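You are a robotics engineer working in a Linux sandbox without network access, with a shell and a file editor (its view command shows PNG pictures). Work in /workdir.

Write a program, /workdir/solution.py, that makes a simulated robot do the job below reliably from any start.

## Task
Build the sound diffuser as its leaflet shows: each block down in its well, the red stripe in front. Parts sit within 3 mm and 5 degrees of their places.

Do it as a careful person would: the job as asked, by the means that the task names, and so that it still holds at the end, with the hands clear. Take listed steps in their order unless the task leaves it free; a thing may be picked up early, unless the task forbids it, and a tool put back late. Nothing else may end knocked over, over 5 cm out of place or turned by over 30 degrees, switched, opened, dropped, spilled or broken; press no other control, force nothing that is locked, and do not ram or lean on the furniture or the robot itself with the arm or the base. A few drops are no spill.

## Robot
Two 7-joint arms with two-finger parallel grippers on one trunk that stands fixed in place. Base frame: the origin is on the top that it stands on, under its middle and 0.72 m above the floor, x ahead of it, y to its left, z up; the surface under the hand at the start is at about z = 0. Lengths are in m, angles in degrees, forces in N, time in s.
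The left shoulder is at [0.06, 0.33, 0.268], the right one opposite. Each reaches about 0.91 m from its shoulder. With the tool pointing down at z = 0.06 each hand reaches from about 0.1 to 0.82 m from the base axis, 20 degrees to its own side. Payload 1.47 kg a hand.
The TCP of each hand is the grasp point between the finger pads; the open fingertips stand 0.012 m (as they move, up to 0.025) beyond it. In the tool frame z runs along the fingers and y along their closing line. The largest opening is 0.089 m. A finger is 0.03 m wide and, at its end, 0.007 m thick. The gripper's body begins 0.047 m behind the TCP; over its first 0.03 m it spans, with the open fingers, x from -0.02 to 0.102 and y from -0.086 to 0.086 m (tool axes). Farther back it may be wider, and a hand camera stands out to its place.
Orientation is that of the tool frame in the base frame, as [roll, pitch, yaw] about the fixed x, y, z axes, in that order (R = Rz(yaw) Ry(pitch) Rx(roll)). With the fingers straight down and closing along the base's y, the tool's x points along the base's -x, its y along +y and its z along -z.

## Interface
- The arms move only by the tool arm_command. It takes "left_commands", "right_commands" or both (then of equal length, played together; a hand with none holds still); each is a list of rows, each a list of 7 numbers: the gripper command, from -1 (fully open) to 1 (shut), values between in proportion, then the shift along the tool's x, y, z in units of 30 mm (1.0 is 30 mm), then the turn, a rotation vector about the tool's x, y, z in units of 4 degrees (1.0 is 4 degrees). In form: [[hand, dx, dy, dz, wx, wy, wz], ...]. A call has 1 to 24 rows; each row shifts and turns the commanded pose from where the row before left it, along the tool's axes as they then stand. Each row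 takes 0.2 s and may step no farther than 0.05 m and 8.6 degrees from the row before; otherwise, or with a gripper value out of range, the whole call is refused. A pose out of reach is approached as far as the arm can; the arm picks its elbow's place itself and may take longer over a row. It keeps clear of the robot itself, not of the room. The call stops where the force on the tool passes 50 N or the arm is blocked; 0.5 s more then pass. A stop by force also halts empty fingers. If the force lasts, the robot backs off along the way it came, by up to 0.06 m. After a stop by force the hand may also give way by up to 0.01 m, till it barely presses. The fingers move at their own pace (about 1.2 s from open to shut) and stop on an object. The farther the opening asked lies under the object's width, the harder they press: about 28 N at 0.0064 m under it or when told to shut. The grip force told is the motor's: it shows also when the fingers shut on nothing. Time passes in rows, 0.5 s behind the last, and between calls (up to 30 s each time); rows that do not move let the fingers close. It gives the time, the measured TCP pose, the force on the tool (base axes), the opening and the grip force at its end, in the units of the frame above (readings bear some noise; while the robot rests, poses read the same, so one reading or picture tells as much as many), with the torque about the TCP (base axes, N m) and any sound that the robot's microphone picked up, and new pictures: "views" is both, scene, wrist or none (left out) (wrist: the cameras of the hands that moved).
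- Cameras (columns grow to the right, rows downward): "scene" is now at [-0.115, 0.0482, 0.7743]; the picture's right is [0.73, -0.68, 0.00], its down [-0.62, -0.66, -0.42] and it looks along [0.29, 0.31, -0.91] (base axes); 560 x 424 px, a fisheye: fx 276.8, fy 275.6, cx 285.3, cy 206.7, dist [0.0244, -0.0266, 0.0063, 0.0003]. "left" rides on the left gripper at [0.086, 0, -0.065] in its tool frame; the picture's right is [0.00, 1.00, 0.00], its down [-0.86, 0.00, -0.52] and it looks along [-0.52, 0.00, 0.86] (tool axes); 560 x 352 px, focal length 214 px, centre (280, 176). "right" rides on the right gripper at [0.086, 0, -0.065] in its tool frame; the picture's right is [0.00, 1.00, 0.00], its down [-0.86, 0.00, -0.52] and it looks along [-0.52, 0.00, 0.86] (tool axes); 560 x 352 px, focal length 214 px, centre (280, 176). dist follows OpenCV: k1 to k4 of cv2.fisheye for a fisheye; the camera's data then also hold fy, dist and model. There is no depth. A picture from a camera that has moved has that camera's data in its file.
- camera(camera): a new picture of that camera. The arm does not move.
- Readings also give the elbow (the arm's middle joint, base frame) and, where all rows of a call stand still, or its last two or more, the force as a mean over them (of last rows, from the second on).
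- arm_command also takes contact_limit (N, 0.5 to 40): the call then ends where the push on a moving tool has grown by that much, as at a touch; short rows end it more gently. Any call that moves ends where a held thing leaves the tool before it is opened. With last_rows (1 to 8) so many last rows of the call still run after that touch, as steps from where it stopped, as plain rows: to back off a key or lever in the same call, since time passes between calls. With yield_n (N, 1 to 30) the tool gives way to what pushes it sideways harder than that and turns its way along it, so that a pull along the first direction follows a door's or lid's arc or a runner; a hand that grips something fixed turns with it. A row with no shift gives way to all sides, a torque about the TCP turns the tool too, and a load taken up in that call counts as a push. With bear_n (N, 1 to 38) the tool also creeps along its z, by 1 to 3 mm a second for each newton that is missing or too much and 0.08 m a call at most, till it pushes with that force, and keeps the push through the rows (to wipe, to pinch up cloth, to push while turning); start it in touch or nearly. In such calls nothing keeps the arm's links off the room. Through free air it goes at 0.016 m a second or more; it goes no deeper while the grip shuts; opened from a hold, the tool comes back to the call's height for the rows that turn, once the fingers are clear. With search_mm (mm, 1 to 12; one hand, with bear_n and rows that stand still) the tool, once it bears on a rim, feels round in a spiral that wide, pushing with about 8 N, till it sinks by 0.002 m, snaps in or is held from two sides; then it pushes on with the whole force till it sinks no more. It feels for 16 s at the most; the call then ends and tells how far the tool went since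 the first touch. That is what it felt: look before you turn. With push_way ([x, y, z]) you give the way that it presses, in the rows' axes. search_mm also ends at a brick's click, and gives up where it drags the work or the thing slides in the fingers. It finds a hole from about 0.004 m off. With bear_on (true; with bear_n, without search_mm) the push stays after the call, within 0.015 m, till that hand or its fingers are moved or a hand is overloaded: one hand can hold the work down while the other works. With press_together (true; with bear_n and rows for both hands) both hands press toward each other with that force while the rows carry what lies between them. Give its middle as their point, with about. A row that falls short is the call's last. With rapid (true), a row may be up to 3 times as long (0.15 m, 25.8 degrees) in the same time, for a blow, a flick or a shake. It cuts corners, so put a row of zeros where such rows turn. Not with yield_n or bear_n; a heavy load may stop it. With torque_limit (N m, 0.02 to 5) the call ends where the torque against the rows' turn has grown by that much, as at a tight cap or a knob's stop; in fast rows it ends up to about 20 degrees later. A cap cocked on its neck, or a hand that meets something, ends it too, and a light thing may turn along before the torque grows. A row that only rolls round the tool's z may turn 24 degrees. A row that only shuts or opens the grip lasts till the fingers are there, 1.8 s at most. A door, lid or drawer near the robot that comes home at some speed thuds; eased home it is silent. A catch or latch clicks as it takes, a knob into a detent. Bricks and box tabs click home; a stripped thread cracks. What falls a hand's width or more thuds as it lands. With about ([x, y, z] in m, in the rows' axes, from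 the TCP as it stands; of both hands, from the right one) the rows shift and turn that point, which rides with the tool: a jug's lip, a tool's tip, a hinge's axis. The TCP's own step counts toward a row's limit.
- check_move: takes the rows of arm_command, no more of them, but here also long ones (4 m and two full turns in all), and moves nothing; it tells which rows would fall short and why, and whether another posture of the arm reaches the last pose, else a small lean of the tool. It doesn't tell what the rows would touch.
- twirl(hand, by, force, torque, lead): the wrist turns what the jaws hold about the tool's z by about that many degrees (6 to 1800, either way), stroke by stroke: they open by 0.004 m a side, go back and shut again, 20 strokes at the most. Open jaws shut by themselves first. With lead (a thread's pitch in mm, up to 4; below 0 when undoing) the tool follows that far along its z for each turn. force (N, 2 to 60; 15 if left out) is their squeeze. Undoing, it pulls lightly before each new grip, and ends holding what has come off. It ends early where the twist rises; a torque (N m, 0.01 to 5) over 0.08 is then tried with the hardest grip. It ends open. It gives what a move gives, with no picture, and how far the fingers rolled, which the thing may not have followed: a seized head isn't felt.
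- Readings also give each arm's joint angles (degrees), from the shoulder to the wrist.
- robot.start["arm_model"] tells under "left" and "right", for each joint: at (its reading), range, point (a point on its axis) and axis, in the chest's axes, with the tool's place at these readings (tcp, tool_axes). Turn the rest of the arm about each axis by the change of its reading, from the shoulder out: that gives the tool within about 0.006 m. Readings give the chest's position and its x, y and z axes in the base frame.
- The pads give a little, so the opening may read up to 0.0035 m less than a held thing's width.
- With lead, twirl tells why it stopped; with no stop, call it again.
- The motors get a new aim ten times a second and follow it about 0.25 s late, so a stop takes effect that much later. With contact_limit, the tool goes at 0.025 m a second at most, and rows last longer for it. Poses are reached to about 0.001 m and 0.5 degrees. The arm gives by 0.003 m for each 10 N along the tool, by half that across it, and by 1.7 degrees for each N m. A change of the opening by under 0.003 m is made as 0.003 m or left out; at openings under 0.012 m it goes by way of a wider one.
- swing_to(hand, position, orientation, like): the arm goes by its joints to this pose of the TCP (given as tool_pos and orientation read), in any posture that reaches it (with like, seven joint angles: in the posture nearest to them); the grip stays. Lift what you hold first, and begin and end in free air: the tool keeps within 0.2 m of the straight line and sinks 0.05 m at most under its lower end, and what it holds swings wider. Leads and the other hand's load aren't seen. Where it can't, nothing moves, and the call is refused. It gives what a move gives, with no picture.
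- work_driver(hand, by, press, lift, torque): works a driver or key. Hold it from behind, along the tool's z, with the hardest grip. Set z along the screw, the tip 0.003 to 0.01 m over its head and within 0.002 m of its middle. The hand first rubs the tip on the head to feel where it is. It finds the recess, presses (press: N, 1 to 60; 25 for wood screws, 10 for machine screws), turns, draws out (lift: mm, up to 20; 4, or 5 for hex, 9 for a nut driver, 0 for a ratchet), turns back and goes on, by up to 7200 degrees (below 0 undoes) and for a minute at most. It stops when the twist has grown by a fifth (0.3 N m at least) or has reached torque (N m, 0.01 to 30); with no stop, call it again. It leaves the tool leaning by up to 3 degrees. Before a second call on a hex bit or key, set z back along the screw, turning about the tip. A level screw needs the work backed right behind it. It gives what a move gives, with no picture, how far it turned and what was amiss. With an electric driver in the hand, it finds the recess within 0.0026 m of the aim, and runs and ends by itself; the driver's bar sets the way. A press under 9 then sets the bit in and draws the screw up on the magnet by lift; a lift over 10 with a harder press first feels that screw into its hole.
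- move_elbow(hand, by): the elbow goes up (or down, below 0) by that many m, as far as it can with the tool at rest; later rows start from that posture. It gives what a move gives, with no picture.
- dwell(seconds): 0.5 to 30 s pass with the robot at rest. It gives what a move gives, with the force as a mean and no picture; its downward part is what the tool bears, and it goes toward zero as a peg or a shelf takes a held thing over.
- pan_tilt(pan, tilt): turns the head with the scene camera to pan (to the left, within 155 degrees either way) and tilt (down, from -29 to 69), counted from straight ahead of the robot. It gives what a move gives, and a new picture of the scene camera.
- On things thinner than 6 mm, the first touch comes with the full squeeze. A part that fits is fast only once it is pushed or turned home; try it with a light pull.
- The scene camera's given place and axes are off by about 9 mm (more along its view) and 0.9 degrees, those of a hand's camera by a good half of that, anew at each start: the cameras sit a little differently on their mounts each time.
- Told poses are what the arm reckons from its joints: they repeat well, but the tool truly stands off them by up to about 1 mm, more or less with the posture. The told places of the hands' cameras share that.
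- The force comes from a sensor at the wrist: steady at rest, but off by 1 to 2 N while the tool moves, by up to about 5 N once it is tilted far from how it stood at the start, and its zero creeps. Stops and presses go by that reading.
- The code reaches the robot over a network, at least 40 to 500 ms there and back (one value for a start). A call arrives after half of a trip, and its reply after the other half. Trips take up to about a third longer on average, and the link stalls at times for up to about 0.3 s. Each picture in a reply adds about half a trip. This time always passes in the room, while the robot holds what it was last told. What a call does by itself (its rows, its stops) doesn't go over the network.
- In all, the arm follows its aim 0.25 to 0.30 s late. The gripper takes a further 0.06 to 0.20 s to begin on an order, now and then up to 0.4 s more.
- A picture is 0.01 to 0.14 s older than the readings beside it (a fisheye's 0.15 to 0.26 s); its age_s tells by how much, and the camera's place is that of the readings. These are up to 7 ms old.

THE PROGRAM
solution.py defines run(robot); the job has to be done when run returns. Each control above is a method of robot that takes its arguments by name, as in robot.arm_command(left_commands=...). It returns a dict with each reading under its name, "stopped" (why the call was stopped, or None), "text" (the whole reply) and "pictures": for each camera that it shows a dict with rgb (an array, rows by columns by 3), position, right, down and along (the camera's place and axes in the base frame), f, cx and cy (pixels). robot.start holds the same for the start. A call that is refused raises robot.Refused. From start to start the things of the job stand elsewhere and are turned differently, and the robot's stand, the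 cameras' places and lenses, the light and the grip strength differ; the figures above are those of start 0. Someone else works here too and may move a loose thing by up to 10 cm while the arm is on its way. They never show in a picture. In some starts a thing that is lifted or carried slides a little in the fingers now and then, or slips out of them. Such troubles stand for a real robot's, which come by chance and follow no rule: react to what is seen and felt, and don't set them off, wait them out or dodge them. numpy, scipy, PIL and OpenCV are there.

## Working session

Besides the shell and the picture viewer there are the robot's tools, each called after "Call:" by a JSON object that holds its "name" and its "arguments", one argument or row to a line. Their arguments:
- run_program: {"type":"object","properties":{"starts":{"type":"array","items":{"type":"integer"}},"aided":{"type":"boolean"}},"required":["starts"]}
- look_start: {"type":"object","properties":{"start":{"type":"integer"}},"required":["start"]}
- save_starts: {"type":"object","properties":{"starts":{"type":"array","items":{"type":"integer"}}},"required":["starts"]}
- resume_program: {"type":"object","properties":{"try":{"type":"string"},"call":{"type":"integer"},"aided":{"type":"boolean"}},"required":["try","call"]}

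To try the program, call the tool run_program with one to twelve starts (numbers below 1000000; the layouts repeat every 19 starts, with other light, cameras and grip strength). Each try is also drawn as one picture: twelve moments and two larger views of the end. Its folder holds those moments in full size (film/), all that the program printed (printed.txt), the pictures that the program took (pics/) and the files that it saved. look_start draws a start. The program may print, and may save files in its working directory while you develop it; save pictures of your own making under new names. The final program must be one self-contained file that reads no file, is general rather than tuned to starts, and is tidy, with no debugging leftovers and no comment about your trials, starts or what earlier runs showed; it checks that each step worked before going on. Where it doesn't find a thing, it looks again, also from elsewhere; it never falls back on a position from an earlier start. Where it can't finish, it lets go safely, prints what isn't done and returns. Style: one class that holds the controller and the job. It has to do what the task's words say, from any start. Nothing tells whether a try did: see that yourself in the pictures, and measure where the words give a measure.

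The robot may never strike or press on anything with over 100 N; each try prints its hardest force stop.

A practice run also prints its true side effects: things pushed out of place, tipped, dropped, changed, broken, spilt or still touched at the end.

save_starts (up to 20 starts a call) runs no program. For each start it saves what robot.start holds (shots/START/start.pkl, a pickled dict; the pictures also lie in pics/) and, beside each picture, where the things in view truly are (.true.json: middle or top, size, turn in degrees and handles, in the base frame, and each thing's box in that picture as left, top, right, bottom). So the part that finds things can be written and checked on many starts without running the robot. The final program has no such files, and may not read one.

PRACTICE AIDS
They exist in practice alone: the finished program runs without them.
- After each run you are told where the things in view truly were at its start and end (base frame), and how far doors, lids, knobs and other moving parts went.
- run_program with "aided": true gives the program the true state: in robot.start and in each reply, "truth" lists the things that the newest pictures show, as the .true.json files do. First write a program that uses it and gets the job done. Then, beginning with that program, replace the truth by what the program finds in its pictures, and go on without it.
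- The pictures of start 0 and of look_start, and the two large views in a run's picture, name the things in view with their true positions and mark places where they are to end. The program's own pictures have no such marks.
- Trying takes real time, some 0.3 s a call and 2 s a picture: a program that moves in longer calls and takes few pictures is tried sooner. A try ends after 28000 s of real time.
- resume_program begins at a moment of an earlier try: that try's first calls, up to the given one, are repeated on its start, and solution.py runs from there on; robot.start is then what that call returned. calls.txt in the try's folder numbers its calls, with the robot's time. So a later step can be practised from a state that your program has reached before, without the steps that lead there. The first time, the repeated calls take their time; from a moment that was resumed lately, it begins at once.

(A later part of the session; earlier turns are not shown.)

Call:
{"name": "run_program", "arguments": {
  "starts": [0,6,9,12,5,16],
  "aided": true
}}

```text
start 0: the program ran to its end; ended at 719 s after 242 calls; force stops 0; side effects: none; picture: runs/016_start0/film.png
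truly, at the start (base frame, m): diffuser board middle [0.484, 0.367, 0.019], turned 87.0 degrees; white diffuser block middle [0.693, 0.285, 0.015], turned 169.0 degrees; white diffuser block middle [0.655, 0.55, 0.015], turned 127.0 degrees; white diffuser block middle [0.609, 0.195, 0.015], turned 108.0 degrees; white diffuser block middle [0.709, 0.673, 0.015], turned 85.0 degrees; yellow diffuser block middle [0.482, 0.196, 0.026], turned 46.0 degrees; yellow diffuser block middle [0.685, 0.476, 0.026], turned -49.0 degrees; yellow diffuser block middle [0.414, 0.223, 0.026], turned 86.0 degrees; yellow diffuser block middle [0.503, 0.533, 0.026], turned 81.0 degrees; brown diffuser block middle [0.509, 0.118, 0.037], turned 83.0 degrees; brown diffuser block middle [0.429, 0.544, 0.037], turned 79.0 degrees; brown diffuser block middle [0.66, 0.076, 0.037], turned 92.0 degrees; brown diffuser block middle [0.511, 0.612, 0.037], turned 68.0 degrees; teal diffuser block middle [0.384, 0.157, 0.048], turned 110.0 degrees; teal diffuser block middle [0.501, 0.027, 0.048], turned 91.0 degrees; teal diffuser block middle [0.416, 0.607, 0.048], turned 100.0 degrees
truly, at the end (base frame, m): diffuser board middle [0.484, 0.367, 0.019], turned 87.0 degrees; white diffuser block middle [0.431, 0.391, 0.041], turned 177.0 degrees; white diffuser block middle [0.565, 0.429, 0.041], turned 87.0 degrees; white diffuser block middle [0.514, 0.299, 0.041], turned 177.0 degrees; white diffuser block middle [0.473, 0.345, 0.041], turned 177.0 degrees; yellow diffuser block middle [0.478, 0.434, 0.052], turned -3.0 degrees; yellow diffuser block middle [0.519, 0.387, 0.052], turned -93.0 degrees; yellow diffuser block middle [0.427, 0.304, 0.052], turned 87.0 degrees; yellow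 diffuser block middle [0.561, 0.341, 0.052], turned 87.0 degrees; brown diffuser block middle [0.433, 0.435, 0.063], turned 87.0 degrees; brown diffuser block middle [0.516, 0.343, 0.063], turned 87.0 degrees; brown diffuser block middle [0.563, 0.384, 0.063], turned -3.0 degrees; brown diffuser block middle [0.471, 0.301, 0.063], turned 87.0 degrees; teal diffuser block middle [0.429, 0.348, 0.074], turned 177.0 degrees; teal diffuser block middle [0.475, 0.39, 0.074], turned 87.0 degrees; teal diffuser block middle [0.558, 0.297, 0.074], turned 87.0 degrees
Trying again: the fingers did not close on the block.
Done: all 16 blocks are down in their wells.
cpu 41

start 6: the program ran to its end; ended at 614 s after 223 calls; force stops 0; side effects: none; picture: runs/016_start6/film.png
truly, at the start (base frame, m): diffuser board middle [0.383, -0.44, 0.019], turned -94.0 degrees; white diffuser block middle [0.182, -0.295, 0.015], turned -81.0 degrees; white diffuser block middle [0.175, -0.58, 0.015], turned -56.0 degrees; white diffuser block middle [0.262, -0.19, 0.015], turned -94.0 degrees; white diffuser block middle [0.265, -0.703, 0.015], turned -75.0 degrees; yellow diffuser block middle [0.377, -0.266, 0.026], turned -90.0 degrees; yellow diffuser block middle [0.18, -0.471, 0.026], turned -105.0 degrees; yellow diffuser block middle [0.467, -0.285, 0.026], turned -81.0 degrees; yellow diffuser block middle [0.331, -0.611, 0.026], turned -77.0 degrees; brown diffuser block middle [0.363, -0.177, 0.037], turned -101.0 degrees; brown diffuser block middle [0.426, -0.588, 0.037], turned -78.0 degrees; brown diffuser block middle [0.174, -0.153, 0.037], turned -82.0 degrees; brown diffuser block middle [0.372, -0.69, 0.037], turned -67.0 degrees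; teal diffuser block middle [0.435, -0.207, 0.048], turned -100.0 degrees; teal diffuser block middle [0.339, -0.072, 0.048], turned -97.0 degrees; teal diffuser block middle [0.44, -0.657, 0.048], turned -66.0 degrees
truly, at the end (base frame, m): diffuser board middle [0.383, -0.44, 0.019], turned -94.0 degrees; white diffuser block middle [0.436, -0.466, 0.041], turned -94.0 degrees; white diffuser block middle [0.301, -0.501, 0.041], turned -4.0 degrees; white diffuser block middle [0.354, -0.373, 0.041], turned 177.0 degrees; white diffuser block middle [0.395, -0.419, 0.041], turned -93.0 degrees; yellow diffuser block middle [0.307, -0.414, 0.052], turned -4.0 degrees; yellow diffuser block middle [0.441, -0.378, 0.052], turned -94.0 degrees; yellow diffuser block middle [0.389, -0.507, 0.052], turned -94.0 degrees; yellow diffuser block middle [0.348, -0.46, 0.052], turned -3.0 degrees; brown diffuser block middle [0.433, -0.51, 0.063], turned 87.0 degrees; brown diffuser block middle [0.304, -0.457, 0.063], turned -3.0 degrees; brown diffuser block middle [0.398, -0.375, 0.063], turned 176.0 degrees; brown diffuser block middle [0.351, -0.417, 0.063], turned -94.0 degrees; teal diffuser block middle [0.345, -0.504, 0.074], turned -93.0 degrees; teal diffuser block middle [0.31, -0.37, 0.074], turned 176.0 degrees; teal diffuser block middle [0.392, -0.463, 0.074], turned 87.0 degrees
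Done: all 16 blocks are down in their wells.
cpu 43

start 9: the program ran to its end; ended at 603 s after 222 calls; force stops 0; side effects: none; picture: runs/016_start9/film.png
truly, at the start (base frame, m): diffuser board middle [0.623, 0.377, 0.019], turned -88.0 degrees; white diffuser block middle [0.642, 0.212, 0.015], turned 81.0 degrees; white diffuser block middle [0.657, 0.619, 0.015], turned 83.0 degrees; white diffuser block middle [0.557, 0.197, 0.015], turned 93.0 degrees; white diffuser block middle [0.603, 0.712, 0.015], turned 74.0 degrees; yellow diffuser block middle [0.424, 0.309, 0.026], turned 55.0 degrees; yellow diffuser block middle [0.623, 0.549, 0.026], turned 100.0 degrees; yellow diffuser block middle [0.486, 0.236, 0.026], turned -97.0 degrees; yellow diffuser block middle [0.505, 0.567, 0.026], turned 108.0 degrees; brown diffuser block middle [0.479, 0.16, 0.037], turned -40.0 degrees; brown diffuser block middle [0.469, 0.421, 0.037], turned 82.0 degrees; brown diffuser block middle [0.644, 0.098, 0.037], turned 74.0 degrees; brown diffuser block middle [0.419, 0.535, 0.037], turned 155.0 degrees; teal diffuser block middle [0.413, 0.139, 0.048], turned 91.0 degrees; teal diffuser block middle [0.503, 0.077, 0.048], turned 104.0 degrees; teal diffuser block middle [0.344, 0.64, 0.048], turned 103.0 degrees
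truly, at the end (base frame, m): diffuser board middle [0.623, 0.377, 0.019], turned -88.0 degrees; white diffuser block middle [0.678, 0.356, 0.041], turned 92.0 degrees; white diffuser block middle [0.587, 0.442, 0.041], turned -89.0 degrees; white diffuser block middle [0.546, 0.309, 0.041], turned 92.0 degrees; white diffuser block middle [0.632, 0.399, 0.041], turned 2.0 degrees; yellow diffuser block middle [0.545, 0.397, 0.052], turned 91.0 degrees; yellow diffuser block middle [0.589, 0.354, 0.052], turned 92.0 degrees; yellow diffuser block middle [0.635, 0.312, 0.052], turned -89.0 degrees; yellow diffuser block middle [0.675, 0.445, 0.052], turned 1.0 degrees; brown diffuser block middle [0.546, 0.353, 0.063], turned -88.0 degrees; brown diffuser block middle [0.679, 0.313, 0.063], turned 92.0 degrees; brown diffuser block middle [0.589, 0.398, 0.063], turned 92.0 degrees; brown diffuser block middle [0.631, 0.444, 0.063], turned 92.0 degrees; teal diffuser block middle [0.543, 0.441, 0.074], turned 92.0 degrees; teal diffuser block middle [0.677, 0.401, 0.074], turned 2.0 degrees; teal diffuser block middle [0.59, 0.31, 0.074], turned 92.0 degrees
Trying again: the block has left the fingers.
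Done: all 16 blocks are down in their wells.
cpu 35

start 12: the program ran to its end; ended at 654 s after 233 calls; force stops 0; side effects: none; picture: runs/016_start12/film.png
truly, at the start (base frame, m): diffuser board middle [0.337, -0.421, 0.019], turned -87.0 degrees; white diffuser block middle [0.208, -0.277, 0.015], turned -86.0 degrees; white diffuser block middle [0.185, -0.625, 0.015], turned -83.0 degrees; white diffuser block middle [0.276, -0.254, 0.015], turned 96.0 degrees; white diffuser block middle [0.215, -0.69, 0.015], turned -63.0 degrees; yellow diffuser block middle [0.336, -0.264, 0.026], turned -95.0 degrees; yellow diffuser block middle [0.281, -0.582, 0.026], turned 38.0 degrees; yellow diffuser block middle [0.431, -0.263, 0.026], turned 106.0 degrees; yellow diffuser block middle [0.373, -0.606, 0.026], turned -107.0 degrees; brown diffuser block middle [0.416, -0.152, 0.037], turned -97.0 degrees; brown diffuser block middle [0.441, -0.617, 0.037], turned -90.0 degrees; brown diffuser block middle [0.233, -0.132, 0.037], turned -127.0 degrees; brown diffuser block middle [0.342, -0.679, 0.037], turned -25.0 degrees; teal diffuser block middle [0.503, -0.186, 0.048], turned -99.0 degrees; teal diffuser block middle [0.355, -0.134, 0.048], turned -86.0 degrees; teal diffuser block middle [0.418, -0.696, 0.048], turned -141.0 degrees
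truly, at the end (base frame, m): diffuser board middle [0.338, -0.422, 0.019], turned -87.0 degrees; white diffuser block middle [0.263, -0.49, 0.041], turned -88.0 degrees; white diffuser block middle [0.347, -0.399, 0.041], turned -88.0 degrees; white diffuser block middle [0.301, -0.357, 0.041], turned 3.0 degrees; white diffuser block middle [0.393, -0.441, 0.041], turned -88.0 degrees; yellow diffuser block middle [0.388, -0.354, 0.052], turned -87.0 degrees; yellow diffuser block middle [0.305, -0.445, 0.052], turned 93.0 degrees; yellow diffuser block middle [0.35, -0.487, 0.052], turned 2.0 degrees; yellow diffuser block middle [0.259, -0.403, 0.052], turned -87.0 degrees; brown diffuser block middle [0.261, -0.447, 0.063], turned -87.0 degrees; brown diffuser block middle [0.345, -0.355, 0.063], turned 3.0 degrees; brown diffuser block middle [0.394, -0.485, 0.063], turned 3.0 degrees; brown diffuser block middle [0.303, -0.401, 0.063], turned 3.0 degrees; teal diffuser block middle [0.307, -0.489, 0.074], turned -87.0 degrees; teal diffuser block middle [0.257, -0.359, 0.074], turned -87.0 degrees; teal diffuser block middle [0.391, -0.397, 0.074], turned -88.0 degrees
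Trying again: the fingers did not close on the block.
Done: all 16 blocks are down in their wells.
cpu 41

start 5: the program ran to its end; ended at 1076 s after 386 calls; force stops 0; side effects: none; picture: runs/016_start5/film.png
truly, at the start (base frame, m): diffuser board middle [0.505, 0.386, 0.019], turned 83.0 degrees; white diffuser block middle [0.576, 0.227, 0.015], turned 102.0 degrees; white diffuser block middle [0.575, 0.569, 0.015], turned 29.0 degrees; white diffuser block middle [0.588, 0.144, 0.015], turned 86.0 degrees; white diffuser block middle [0.69, 0.685, 0.015], turned 100.0 degrees; yellow diffuser block middle [0.493, 0.229, 0.026], turned -116.0 degrees; yellow diffuser block middle [0.671, 0.492, 0.026], turned 110.0 degrees; yellow diffuser block middle [0.401, 0.233, 0.026], turned 104.0 degrees; yellow diffuser block middle [0.488, 0.563, 0.026], turned 93.0 degrees; brown diffuser block middle [0.507, 0.151, 0.037], turned 105.0 degrees; brown diffuser block middle [0.425, 0.552, 0.037], turned 76.0 degrees; brown diffuser block middle [0.649, 0.165, 0.037], turned 91.0 degrees; brown diffuser block middle [0.496, 0.629, 0.037], turned 72.0 degrees; teal diffuser block middle [0.415, 0.162, 0.048], turned 81.0 degrees; teal diffuser block middle [0.471, 0.02, 0.048], turned 103.0 degrees; teal diffuser block middle [0.409, 0.621, 0.048], turned 79.0 degrees
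truly, at the end (base frame, m): diffuser board middle [0.533, 0.394, 0.019], turned 78.0 degrees; white diffuser block middle [0.485, 0.427, 0.041], turned 78.0 degrees; white diffuser block middle [0.519, 0.375, 0.041], turned -12.0 degrees; white diffuser block middle [0.552, 0.323, 0.041], turned 168.0 degrees; white diffuser block middle [0.624, 0.443, 0.041], turned -12.0 degrees; yellow diffuser block middle [0.571, 0.408, 0.052], turned -102.0 degrees; yellow diffuser block middle [0.537, 0.461, 0.052], turned 78.0 degrees; yellow diffuser block middle [0.467, 0.341, 0.052], turned 78.0 degrees; yellow diffuser block middle [0.605, 0.357, 0.052], turned 78.0 degrees; brown diffuser block middle [0.562, 0.365, 0.063], turned 78.0 degrees; brown diffuser block middle [0.615, 0.4, 0.063], turned -12.0 degrees; brown diffuser block middle [0.494, 0.471, 0.063], turned -12.0 degrees; brown diffuser block middle [0.51, 0.332, 0.063], turned 78.0 degrees; teal diffuser block middle [0.58, 0.452, 0.074], turned -12.0 degrees; teal diffuser block middle [0.596, 0.313, 0.074], turned 168.0 degrees; teal diffuser block middle [0.528, 0.418, 0.074], turned -102.0 degrees
Trying again: the arm did not get there (stopped in row 16 (left hand): the arm was blocked (upper arm on something outside); the commanded pose is now the measured one).
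Trying again: the arm did not get there (out of reach).
Trying again: the arm did not get there (out of reach).
Trying again: the arm did not get there (stopped in row 9 (left hand): the arm was blocked (upper arm on something outside); the commanded pose is now the measured one).
Trying again: the arm did not get there (out of reach).
Trying again: the hand did not get down to the block.
Trying again: the arm did not get there (out of reach).
Trying again: the block has left the fingers.
Trying again: the block has left the fingers.
Trying again: the fingers did not close on the block.
Trying again: the hand did not get down to the block.
Done: all 16 blocks are down in their wells.
cpu 95

start 16: the program ran to its end; ended at 604 s after 229 calls; force stops 0; side effects: none; picture: runs/016_start16/film.png
truly, at the start (base frame, m): diffuser board middle [0.369, -0.432, 0.019], turned -91.0 degrees; white diffuser block middle [0.194, -0.363, 0.015], turned -75.0 degrees; white diffuser block middle [0.166, -0.584, 0.015], turned -75.0 degrees; white diffuser block middle [0.203, -0.299, 0.015], turned -100.0 degrees; white diffuser block middle [0.395, -0.779, 0.015], turned -128.0 degrees; yellow diffuser block middle [0.34, -0.255, 0.026], turned -114.0 degrees; yellow diffuser block middle [0.188, -0.514, 0.026], turned -119.0 degrees; yellow diffuser block middle [0.464, -0.28, 0.026], turned 20.0 degrees; yellow diffuser block middle [0.276, -0.579, 0.026], turned -90.0 degrees; brown diffuser block middle [0.366, -0.17, 0.037], turned -109.0 degrees; brown diffuser block middle [0.46, -0.596, 0.037], turned -94.0 degrees; brown diffuser block middle [0.212, -0.203, 0.037], turned 172.0 degrees; brown diffuser block middle [0.375, -0.694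, 0.037], turned 129.0 degrees; teal diffuser block middle [0.458, -0.185, 0.048], turned -100.0 degrees; teal diffuser block middle [0.358, -0.09, 0.048], turned -52.0 degrees; teal diffuser block middle [0.462, -0.68, 0.048], turned -103.0 degrees
truly, at the end (base frame, m): diffuser board middle [0.369, -0.432, 0.019], turned -91.0 degrees; white diffuser block middle [0.38, -0.41, 0.041], turned 89.0 degrees; white diffuser block middle [0.291, -0.497, 0.041], turned 0.0 degrees; white diffuser block middle [0.336, -0.366, 0.041], turned -1.0 degrees; white diffuser block middle [0.423, -0.455, 0.041], turned 0.0 degrees; yellow diffuser block middle [0.292, -0.409, 0.052], turned 179.0 degrees; yellow diffuser block middle [0.425, -0.367, 0.052], turned -91.0 degrees; yellow diffuser block middle [0.379, -0.498, 0.052], turned 179.0 degrees; yellow diffuser block middle [0.335, -0.453, 0.052], turned -1.0 degrees; brown diffuser block middle [0.381, -0.366, 0.063], turned 179.0 degrees; brown diffuser block middle [0.291, -0.453, 0.063], turned -1.0 degrees; brown diffuser block middle [0.422, -0.499, 0.063], turned -1.0 degrees; brown diffuser block middle [0.336, -0.409, 0.063], turned 89.0 degrees; teal diffuser block middle [0.335, -0.498, 0.074], turned -91.0 degrees; teal diffuser block middle [0.293, -0.365, 0.074], turned -91.0 degrees; teal diffuser block middle [0.38, -0.455, 0.074], turned -1.0 degrees
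Done: all 16 blocks are down in their wells.
cpu 34
```

```bash
cd /workdir && wc -l src/*.py && cat runs/016_start5/notes.txt | head -150
```

```text
  285 src/p1_head.py
   29 src/p2_init.py
  234 src/p3_see.py
  179 src/p4_find.py
  205 src/p5_arm.py
  130 src/p6_plan.py
  362 src/p7_job.py
 1424 total
[46] survey  views 9 count 16
[62] take white at [0.5766 0.2263 0.015 ] moved 1.2 lean 0 heading 24 open 0.05 cost -0.40
[73] held [ 0.3 -0.2  0.4] [0.  0.9 0. ] share 0.97 fits 10
[73] board [ 0.3 -0.1] [  0.91  43.     0.97 118.  ]
[82] push (2, 3) 0 False high 0.3 off [0.4 0. ] F [-1.1, 0.3, 6.0] 
[82] held [ 0.2 -0.  -0.2] [0.  0.6 0. ] share 0.95 fits 5
[89] take white at [0.589  0.1427 0.015 ] moved 1.0 lean 0 heading 16 open 0.064 cost -0.79
[100] held [0.2 0.7 0.1] [0.  0.9 0. ] share 1.00 fits 10
[100] board [-0.6 -0.1] [  0.96  77.     0.99 110.  ]
[108] push (0, 1) 0 False high -0.1 off [0.7 0.2] F [-0.9, -0.4, 6.6] 
[109] held [0.1 0.2 0.1] [0.  0.7 0. ] share 1.00 fits 5
[116] take white at [0.5761 0.5689 0.015 ] moved 1.3 lean 0 heading 4 open 0.064 cost -0.76
[126] held [ 0.1 -0.1  0.1] [0.  0.7 0. ] share 0.98 fits 10
[126] board [0.2 0.1] [  0.91  78.     0.97 112.  ]
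[134] push (1, 2) 0 False high -0.0 off [ 0.8 -0.3] F [0.6, -0.2, 6.7] 
[134] held [0.2 0.  0.3] [0.  0.7 0. ] share 1.00 fits 5
[140] TROUBLE the arm did not get there (stopped in row 16 (left hand): the arm was blocked (upper arm on something outside); the commanded pose is now the measured one)
[163] seated white (2, 3) dz 1.9 share 0.93 n 152
[163] seated white (0, 1) dz 1.8 share 0.91 n 176
[163] seated white (1, 2) dz 2.2 share 0.89 n 168
[163] survey  views 6 count 16
[168] elbow ([-174.5, -77.8, 86.8, 59.2, 86.0, 94.7, 131.1], 167.2) [-175.0, -70.7, 99.6, 59.5, 73.4, 87.4, 132.0] None
[170] TROUBLE the arm did not get there (out of reach)
[192] seated white (2, 3) dz 2.0 share 0.91 n 169
[192] seated white (0, 1) dz 1.6 share 0.91 n 184
[192] seated white (1, 2) dz 2.2 share 0.85 n 168
[192] survey  views 6 count 16
[200] elbow ([-175.3, -63.8, 110.5, 61.2, 61.7, 81.7, -57.9], 198.6) [-175.2, -63.7, 110.6, 61.4, 61.6, 81.6, -57.9] None
[201] TROUBLE the arm did not get there (out of reach)
[223] TROUBLE the arm did not get there (stopped in row 9 (left hand): the arm was blocked (upper arm on something outside); the commanded pose is now the measured one)
[244] seated white (2, 3) dz 1.9 share 0.94 n 175
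[244] seated white (0, 1) dz 1.6 share 0.90 n 184
[244] seated white (1, 2) dz 2.3 share 0.85 n 168
[244] survey  views 6 count 16
[257] elbow ([-174.7, -76.8, 88.6, 58.6, 84.3, 93.9, 104.7], 256.1) [-175.2, -69.6, 101.5, 59.2, 71.4, 86.7, 105.6] None
[259] TROUBLE the arm did not get there (out of reach)
[280] seated white (2, 3) dz 1.9 share 0.93 n 154
[280] seated white (0, 1) dz 1.6 share 0.91 n 184
[280] seated white (1, 2) dz 2.2 share 0.88 n 184
[280] survey  views 6 count 16
[287] take white at [0.6906 0.6841 0.015 ] moved 1.3 lean 14 heading -19 open 0.064 cost 1.60
[289] elbow ([-175.4, -72.6, 99.1, 64.0, 81.1, 80.7, -50.7], 287.4) [-175.4, -72.6, 99.2, 64.0, 81.1, 80.7, -50.7] None
[294] TROUBLE the hand did not get down to the block
[318] seated white (2, 3) dz 1.8 share 0.93 n 153
[318] seated white (0, 1) dz 1.5 share 0.90 n 184
[318] seated white (1, 2) dz 2.2 share 0.88 n 184
[318] survey  views 6 count 16
[325] elbow ([-175.7, -80.2, 82.5, 57.2, 90.3, 97.5, 130.8], 323.4) [-175.7, -80.2, 82.5, 57.2, 90.3, 97.5, 130.8] None
[327] TROUBLE the arm did not get there (out of reach)
[348] seated white (2, 3) dz 1.9 share 0.95 n 154
[348] seated white (0, 1) dz 1.6 share 0.93 n 184
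[348] seated white (1, 2) dz 2.2 share 0.89 n 184
[348] survey  views 6 count 16
[356] take white at [0.691  0.6841 0.015 ] moved 1.5 lean 14 heading -19 open 0.064 cost 2.60
[357] elbow ([-175.5, -72.0, 99.8, 64.4, 80.6, 80.2, -51.7], 355.9) [-175.5, -72.0, 99.8, 64.4, 80.6, 80.2, -51.7] None
[370] held [ 0.1 -0.2 -0.3] [0.  0.5 0. ] share 1.00 fits 10
[370] board [-0.5 -0.7] [  0.91 137.     0.83  99.  ]
[377] push (3, 0) 0 False high -0.2 off [0.4 0.1] F [-0.6, -1.2, 7.0] 
[378] held [ 0.2 -0.4  0.1] [0.  0.5 0. ] share 0.98 fits 5
[386] take yellow at [0.4933 0.2286 0.026 ] moved 0.9 lean 0 heading -13 open 0.05 cost -0.43
[394] TROUBLE the block has left the fingers
[418] seated white (2, 3) dz 2.0 share 0.93 n 154
[418] seated white (0, 1) dz 1.8 share 0.91 n 184
[418] seated white (1, 2) dz 2.3 share 0.88 n 184
[418] seated white (3, 0) dz 1.9 share 0.90 n 184
[418] survey y[0.565 0.233 0.02 ]90 views 6 count 16
[424] take yellow at [0.4477 0.2507 0.026 ] moved 0.6 lean 0 heading 99 open 0.064 cost -1.02
[434] held [ 0.  -0.5 -0.9] [0.  0.6 0. ] share 0.86 fits 10
[434] board [-0.5  0.6] [  0.96 134.     0.94  89.  ]
[441] push (0, 3) 0 False high -0.0 off [0.  0.1] F [0.3, 0.2, 5.6] 
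[442] held [ 0.2 -0.4 -0.3] [-0.   0.9 -0. ] share 0.73 fits 5
[449] take yellow at [0.675  0.4932 0.026 ] moved 1.0 lean 0 heading 12 open 0.064 cost -0.69
[460] held [-0.2 -0.4 -0.6] [0.  0.8 0. ] share 0.92 fits 10
[460] board [ 0.9 -0.9] [  0.95 140.     0.89  96.  ]
[467] push (3, 2) 0 False high -0.1 off [0.5 0.3] F [0.3, -1.2, 6.7] 
[468] held [ 0.2 -0.2 -0.1] [0.  0.9 0. ] share 0.89 fits 5
[476] take brown at [0.4504 0.5841 0.037 ] moved 0.8 lean 0 heading 22 open 0.064 cost -0.61
[486] held [-0.7 -0.6 -0.7] [0.1 0.  0. ] share 0.93 fits 10
[492] set down at [0.638 0.565 0.037] high -0.0 lean 0
[496] take yellow at [0.4933 0.5632 0.026 ] moved 1.2 lean 0 heading 55 open 0.064 cost -1.02
[505] TROUBLE the block has left the fingers
[529] seated white (2, 3) dz 2.2 share 0.89 n 154
[529] seated white (0, 1) dz 1.8 share 0.89 n 184
[529] seated white (1, 2) dz 2.2 share 0.88 n 184
[529] seated white (3, 0) dz 2.0 share 0.92 n 184
[529] seated yellow (0, 3) dz 1.0 share 0.95 n 157
[529] seated yellow (3, 2) dz 1.5 share 0.89 n 196
[529] survey y[0.566 0.233 0.02 ]90 views 6 count 16
[539] take yellow at [0.4917 0.563  0.026 ] moved 0.5 lean 0 heading 55 open 0.064 cost -1.02
[550] held [ 0.1 -0.4 -0.1] [-0.   0.5 -0. ] share 0.91 fits 10
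[550] board [ 0.  -0.1] [  0.91 182.     1.    83.  ]
[557] push (1, 0) 0 False high -0.1 off [-0.2  0.1] F [0.4, -0.5, 6.2] 
[558] held [ 0.2 -0.3 -0.1] [ 0.   0.9 -0. ] share 0.66 fits 35
[565] take brown at [0.5073 0.1515 0.037 ] moved 0.3 lean 0 heading 37 open 0.064 cost -1.02
[573] TROUBLE the fingers did not close on the block
[595] seated white (2, 3) dz 1.9 share 0.88 n 153
[595] seated white (0, 1) dz 1.8 share 0.82 n 184
[595] seated white (1, 2) dz 2.2 share 0.87 n 184
[595] seated white (3, 0) dz 2.0 share 0.90 n 184
[595] seated yellow (0, 3) dz 1.2 share 0.95 n 156
[595] seated yellow (3, 2) dz 1.7 share 0.95 n 196
[595] seated yellow (1, 0) dz 1.1 share 0.90 n 182
[595] survey y[0.566 0.233 0.02 ]90 views 6 count 16
[606] take brown at [0.5671 0.1441 0.037 ] moved 0.4 lean 0 heading 37 open 0.064 cost -1.02
[617] held [-0.6 -0.   0.1] [0.  0.1 0. ] share 0.86 fits 10
[623] set down at [0.558 0.085 0.037] high 0.3 lean 0
[632] take brown at [0.649  0.1642 0.037 ] moved 0.7 lean 0 heading 17 open 0.064 cost -1.02
[643] held [ 0.1 -0.1 -0.2] [0.  0.5 0. ] share 0.84 fits 10
[649] set down at [0.418 0.565 0.037] high -0.1 lean 0
[661] take yellow at [0.5655 0.2326 0.02  ] moved 1.0 lean 40 heading 42 open 0.064 cost 0.40
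[666] TROUBLE the hand did not get down to the block
[690] seated white (2, 3) dz 2.1 share 0.88 n 154
[690] seated white (0, 1) dz 1.8 share 0.85 n 184
[690] seated white (1, 2) dz 2.3 share 0.88 n 184
[690] seated white (3, 0) dz 2.1 share 0.90 n 184
[690] seated yellow (0, 3) dz 1.2 share 0.94 n 161
[690] seated yellow (3, 2) dz 1.7 share 0.95 n 196
[690] seated yellow (1, 0) dz 1.0 share 0.89 n 182
[690] survey y[0.566 0.233 0.02 ]90 views 6 count 16
[701] take yellow at [0.566  0.2321 0.02  ] moved 1.5 lean 15 heading 42 open 0.064 cost 1.09
[712] held [-0.5 -0.8 -0.7] [-0.   0.4 -0. ] share 0.98 fits 10
[718] set down at [0.538 0.205 0.02 ] high 0.2 lean 15
[726] take teal at [0.425 0.164 0.048] moved 0.4 lean 0 heading 97 open 0.064 cost -1.02
[735] held [-0.6 -0.7 -0.5] [ 0.  -0.2  0. ] share 0.72 fits 10
[742] set down at [0.558 0.565 0.048] high 0.4 lean 0
[752] take brown at [0.5609 0.0858 0.037 ] moved 0.4 lean 0 heading 26 open 0.064 cost -1.02
[764] held [-0.  -0.3  0.8] [0. 0. 0.] share 0.68 fits 70
[771] set down at [0.598 0.645 0.037] high 0.0 lean 0
[783] take yellow at [0.5395 0.2047 0.02  ] moved 1.2 lean 30 heading -104 open 0.064 cost 0.88
[801] held [-0.1 -0.7  2. ] [0.  0.7 0. ] share 0.85 fits 10
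[803] elbow ([19.6, 56.7, 23.2, 57.2, -41.9, 125.9, 156.9], 801.2) [24.0, 55.4, 14.1, 57.7, -36.8, 123.5, 154.1] None
[808] set down at [0.518 0.205 0.026] high 1.5 lean 60
[817] take yellow at [0.5192 0.205  0.026 ] moved 1.1 lean 0 heading 46 open 0.064 cost -1.02
[828] held [ 0.  -0.1  0.2] [-0.   0.7  0. ] share 1.00 fits 10
[828] board [ 0.4 -0.3] [  0.89 159.     0.98  46.  ]
[835] push (2, 1) 0 False high 0.1 off [ 0.3 -0.1] F [1.2, 0.4, 4.3] 
[836] held [0.3 0.  0.2] [0.  0.6 0. ] share 0.96 fits 5
[842] take brown at [0.4186 0.5659 0.037 ] moved 0.9 lean 0 heading 28 open 0.064 cost -1.02
[853] held [-0.1  0.6  0.3] [0.  0.2 0. ] share 0.79 fits 10
[853] board [-0.3  0.2] [  0.93 202.     0.98  46.  ]
[860] push (3, 3) 0 False high -0.0 off [ 0.9 -0.5] F [1.1, -0.4, 4.2] 
[861] held [-0.2 -0.   0.3] [0.  0.3 0. ] share 0.61 fits 35
[866] take brown at [0.4969 0.6285 0.037 ] moved 1.1 lean 0 heading -51 open 0.064 cost -1.02
[877] held [ 0.  -0.   0.2] [0.  0.3 0. ] share 0.79 fits 10
[877] board [ 0.1 -0.3] [  0.91 243.     0.92  39.  ]
[885] push (0, 2) 0 False high -0.2 off [ 0.8 -0.1] F [-0.8, -1.3, 5.7] 
[886] held [ 2.1  0.1 -0.7] [-0. -4.  0.] share 0.57 fits 35
[893] take brown at [0.5987 0.6445 0.037 ] moved 0.5 lean 0 heading 60 open 0.064 cost -0.87
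[904] held [ 0.3 -0.6  0.2] [-0.  0. -0.] share 0.88 fits 10
[904] board [ 0.1 -0.1] [  0.85 257.     1.    41.  ]
```

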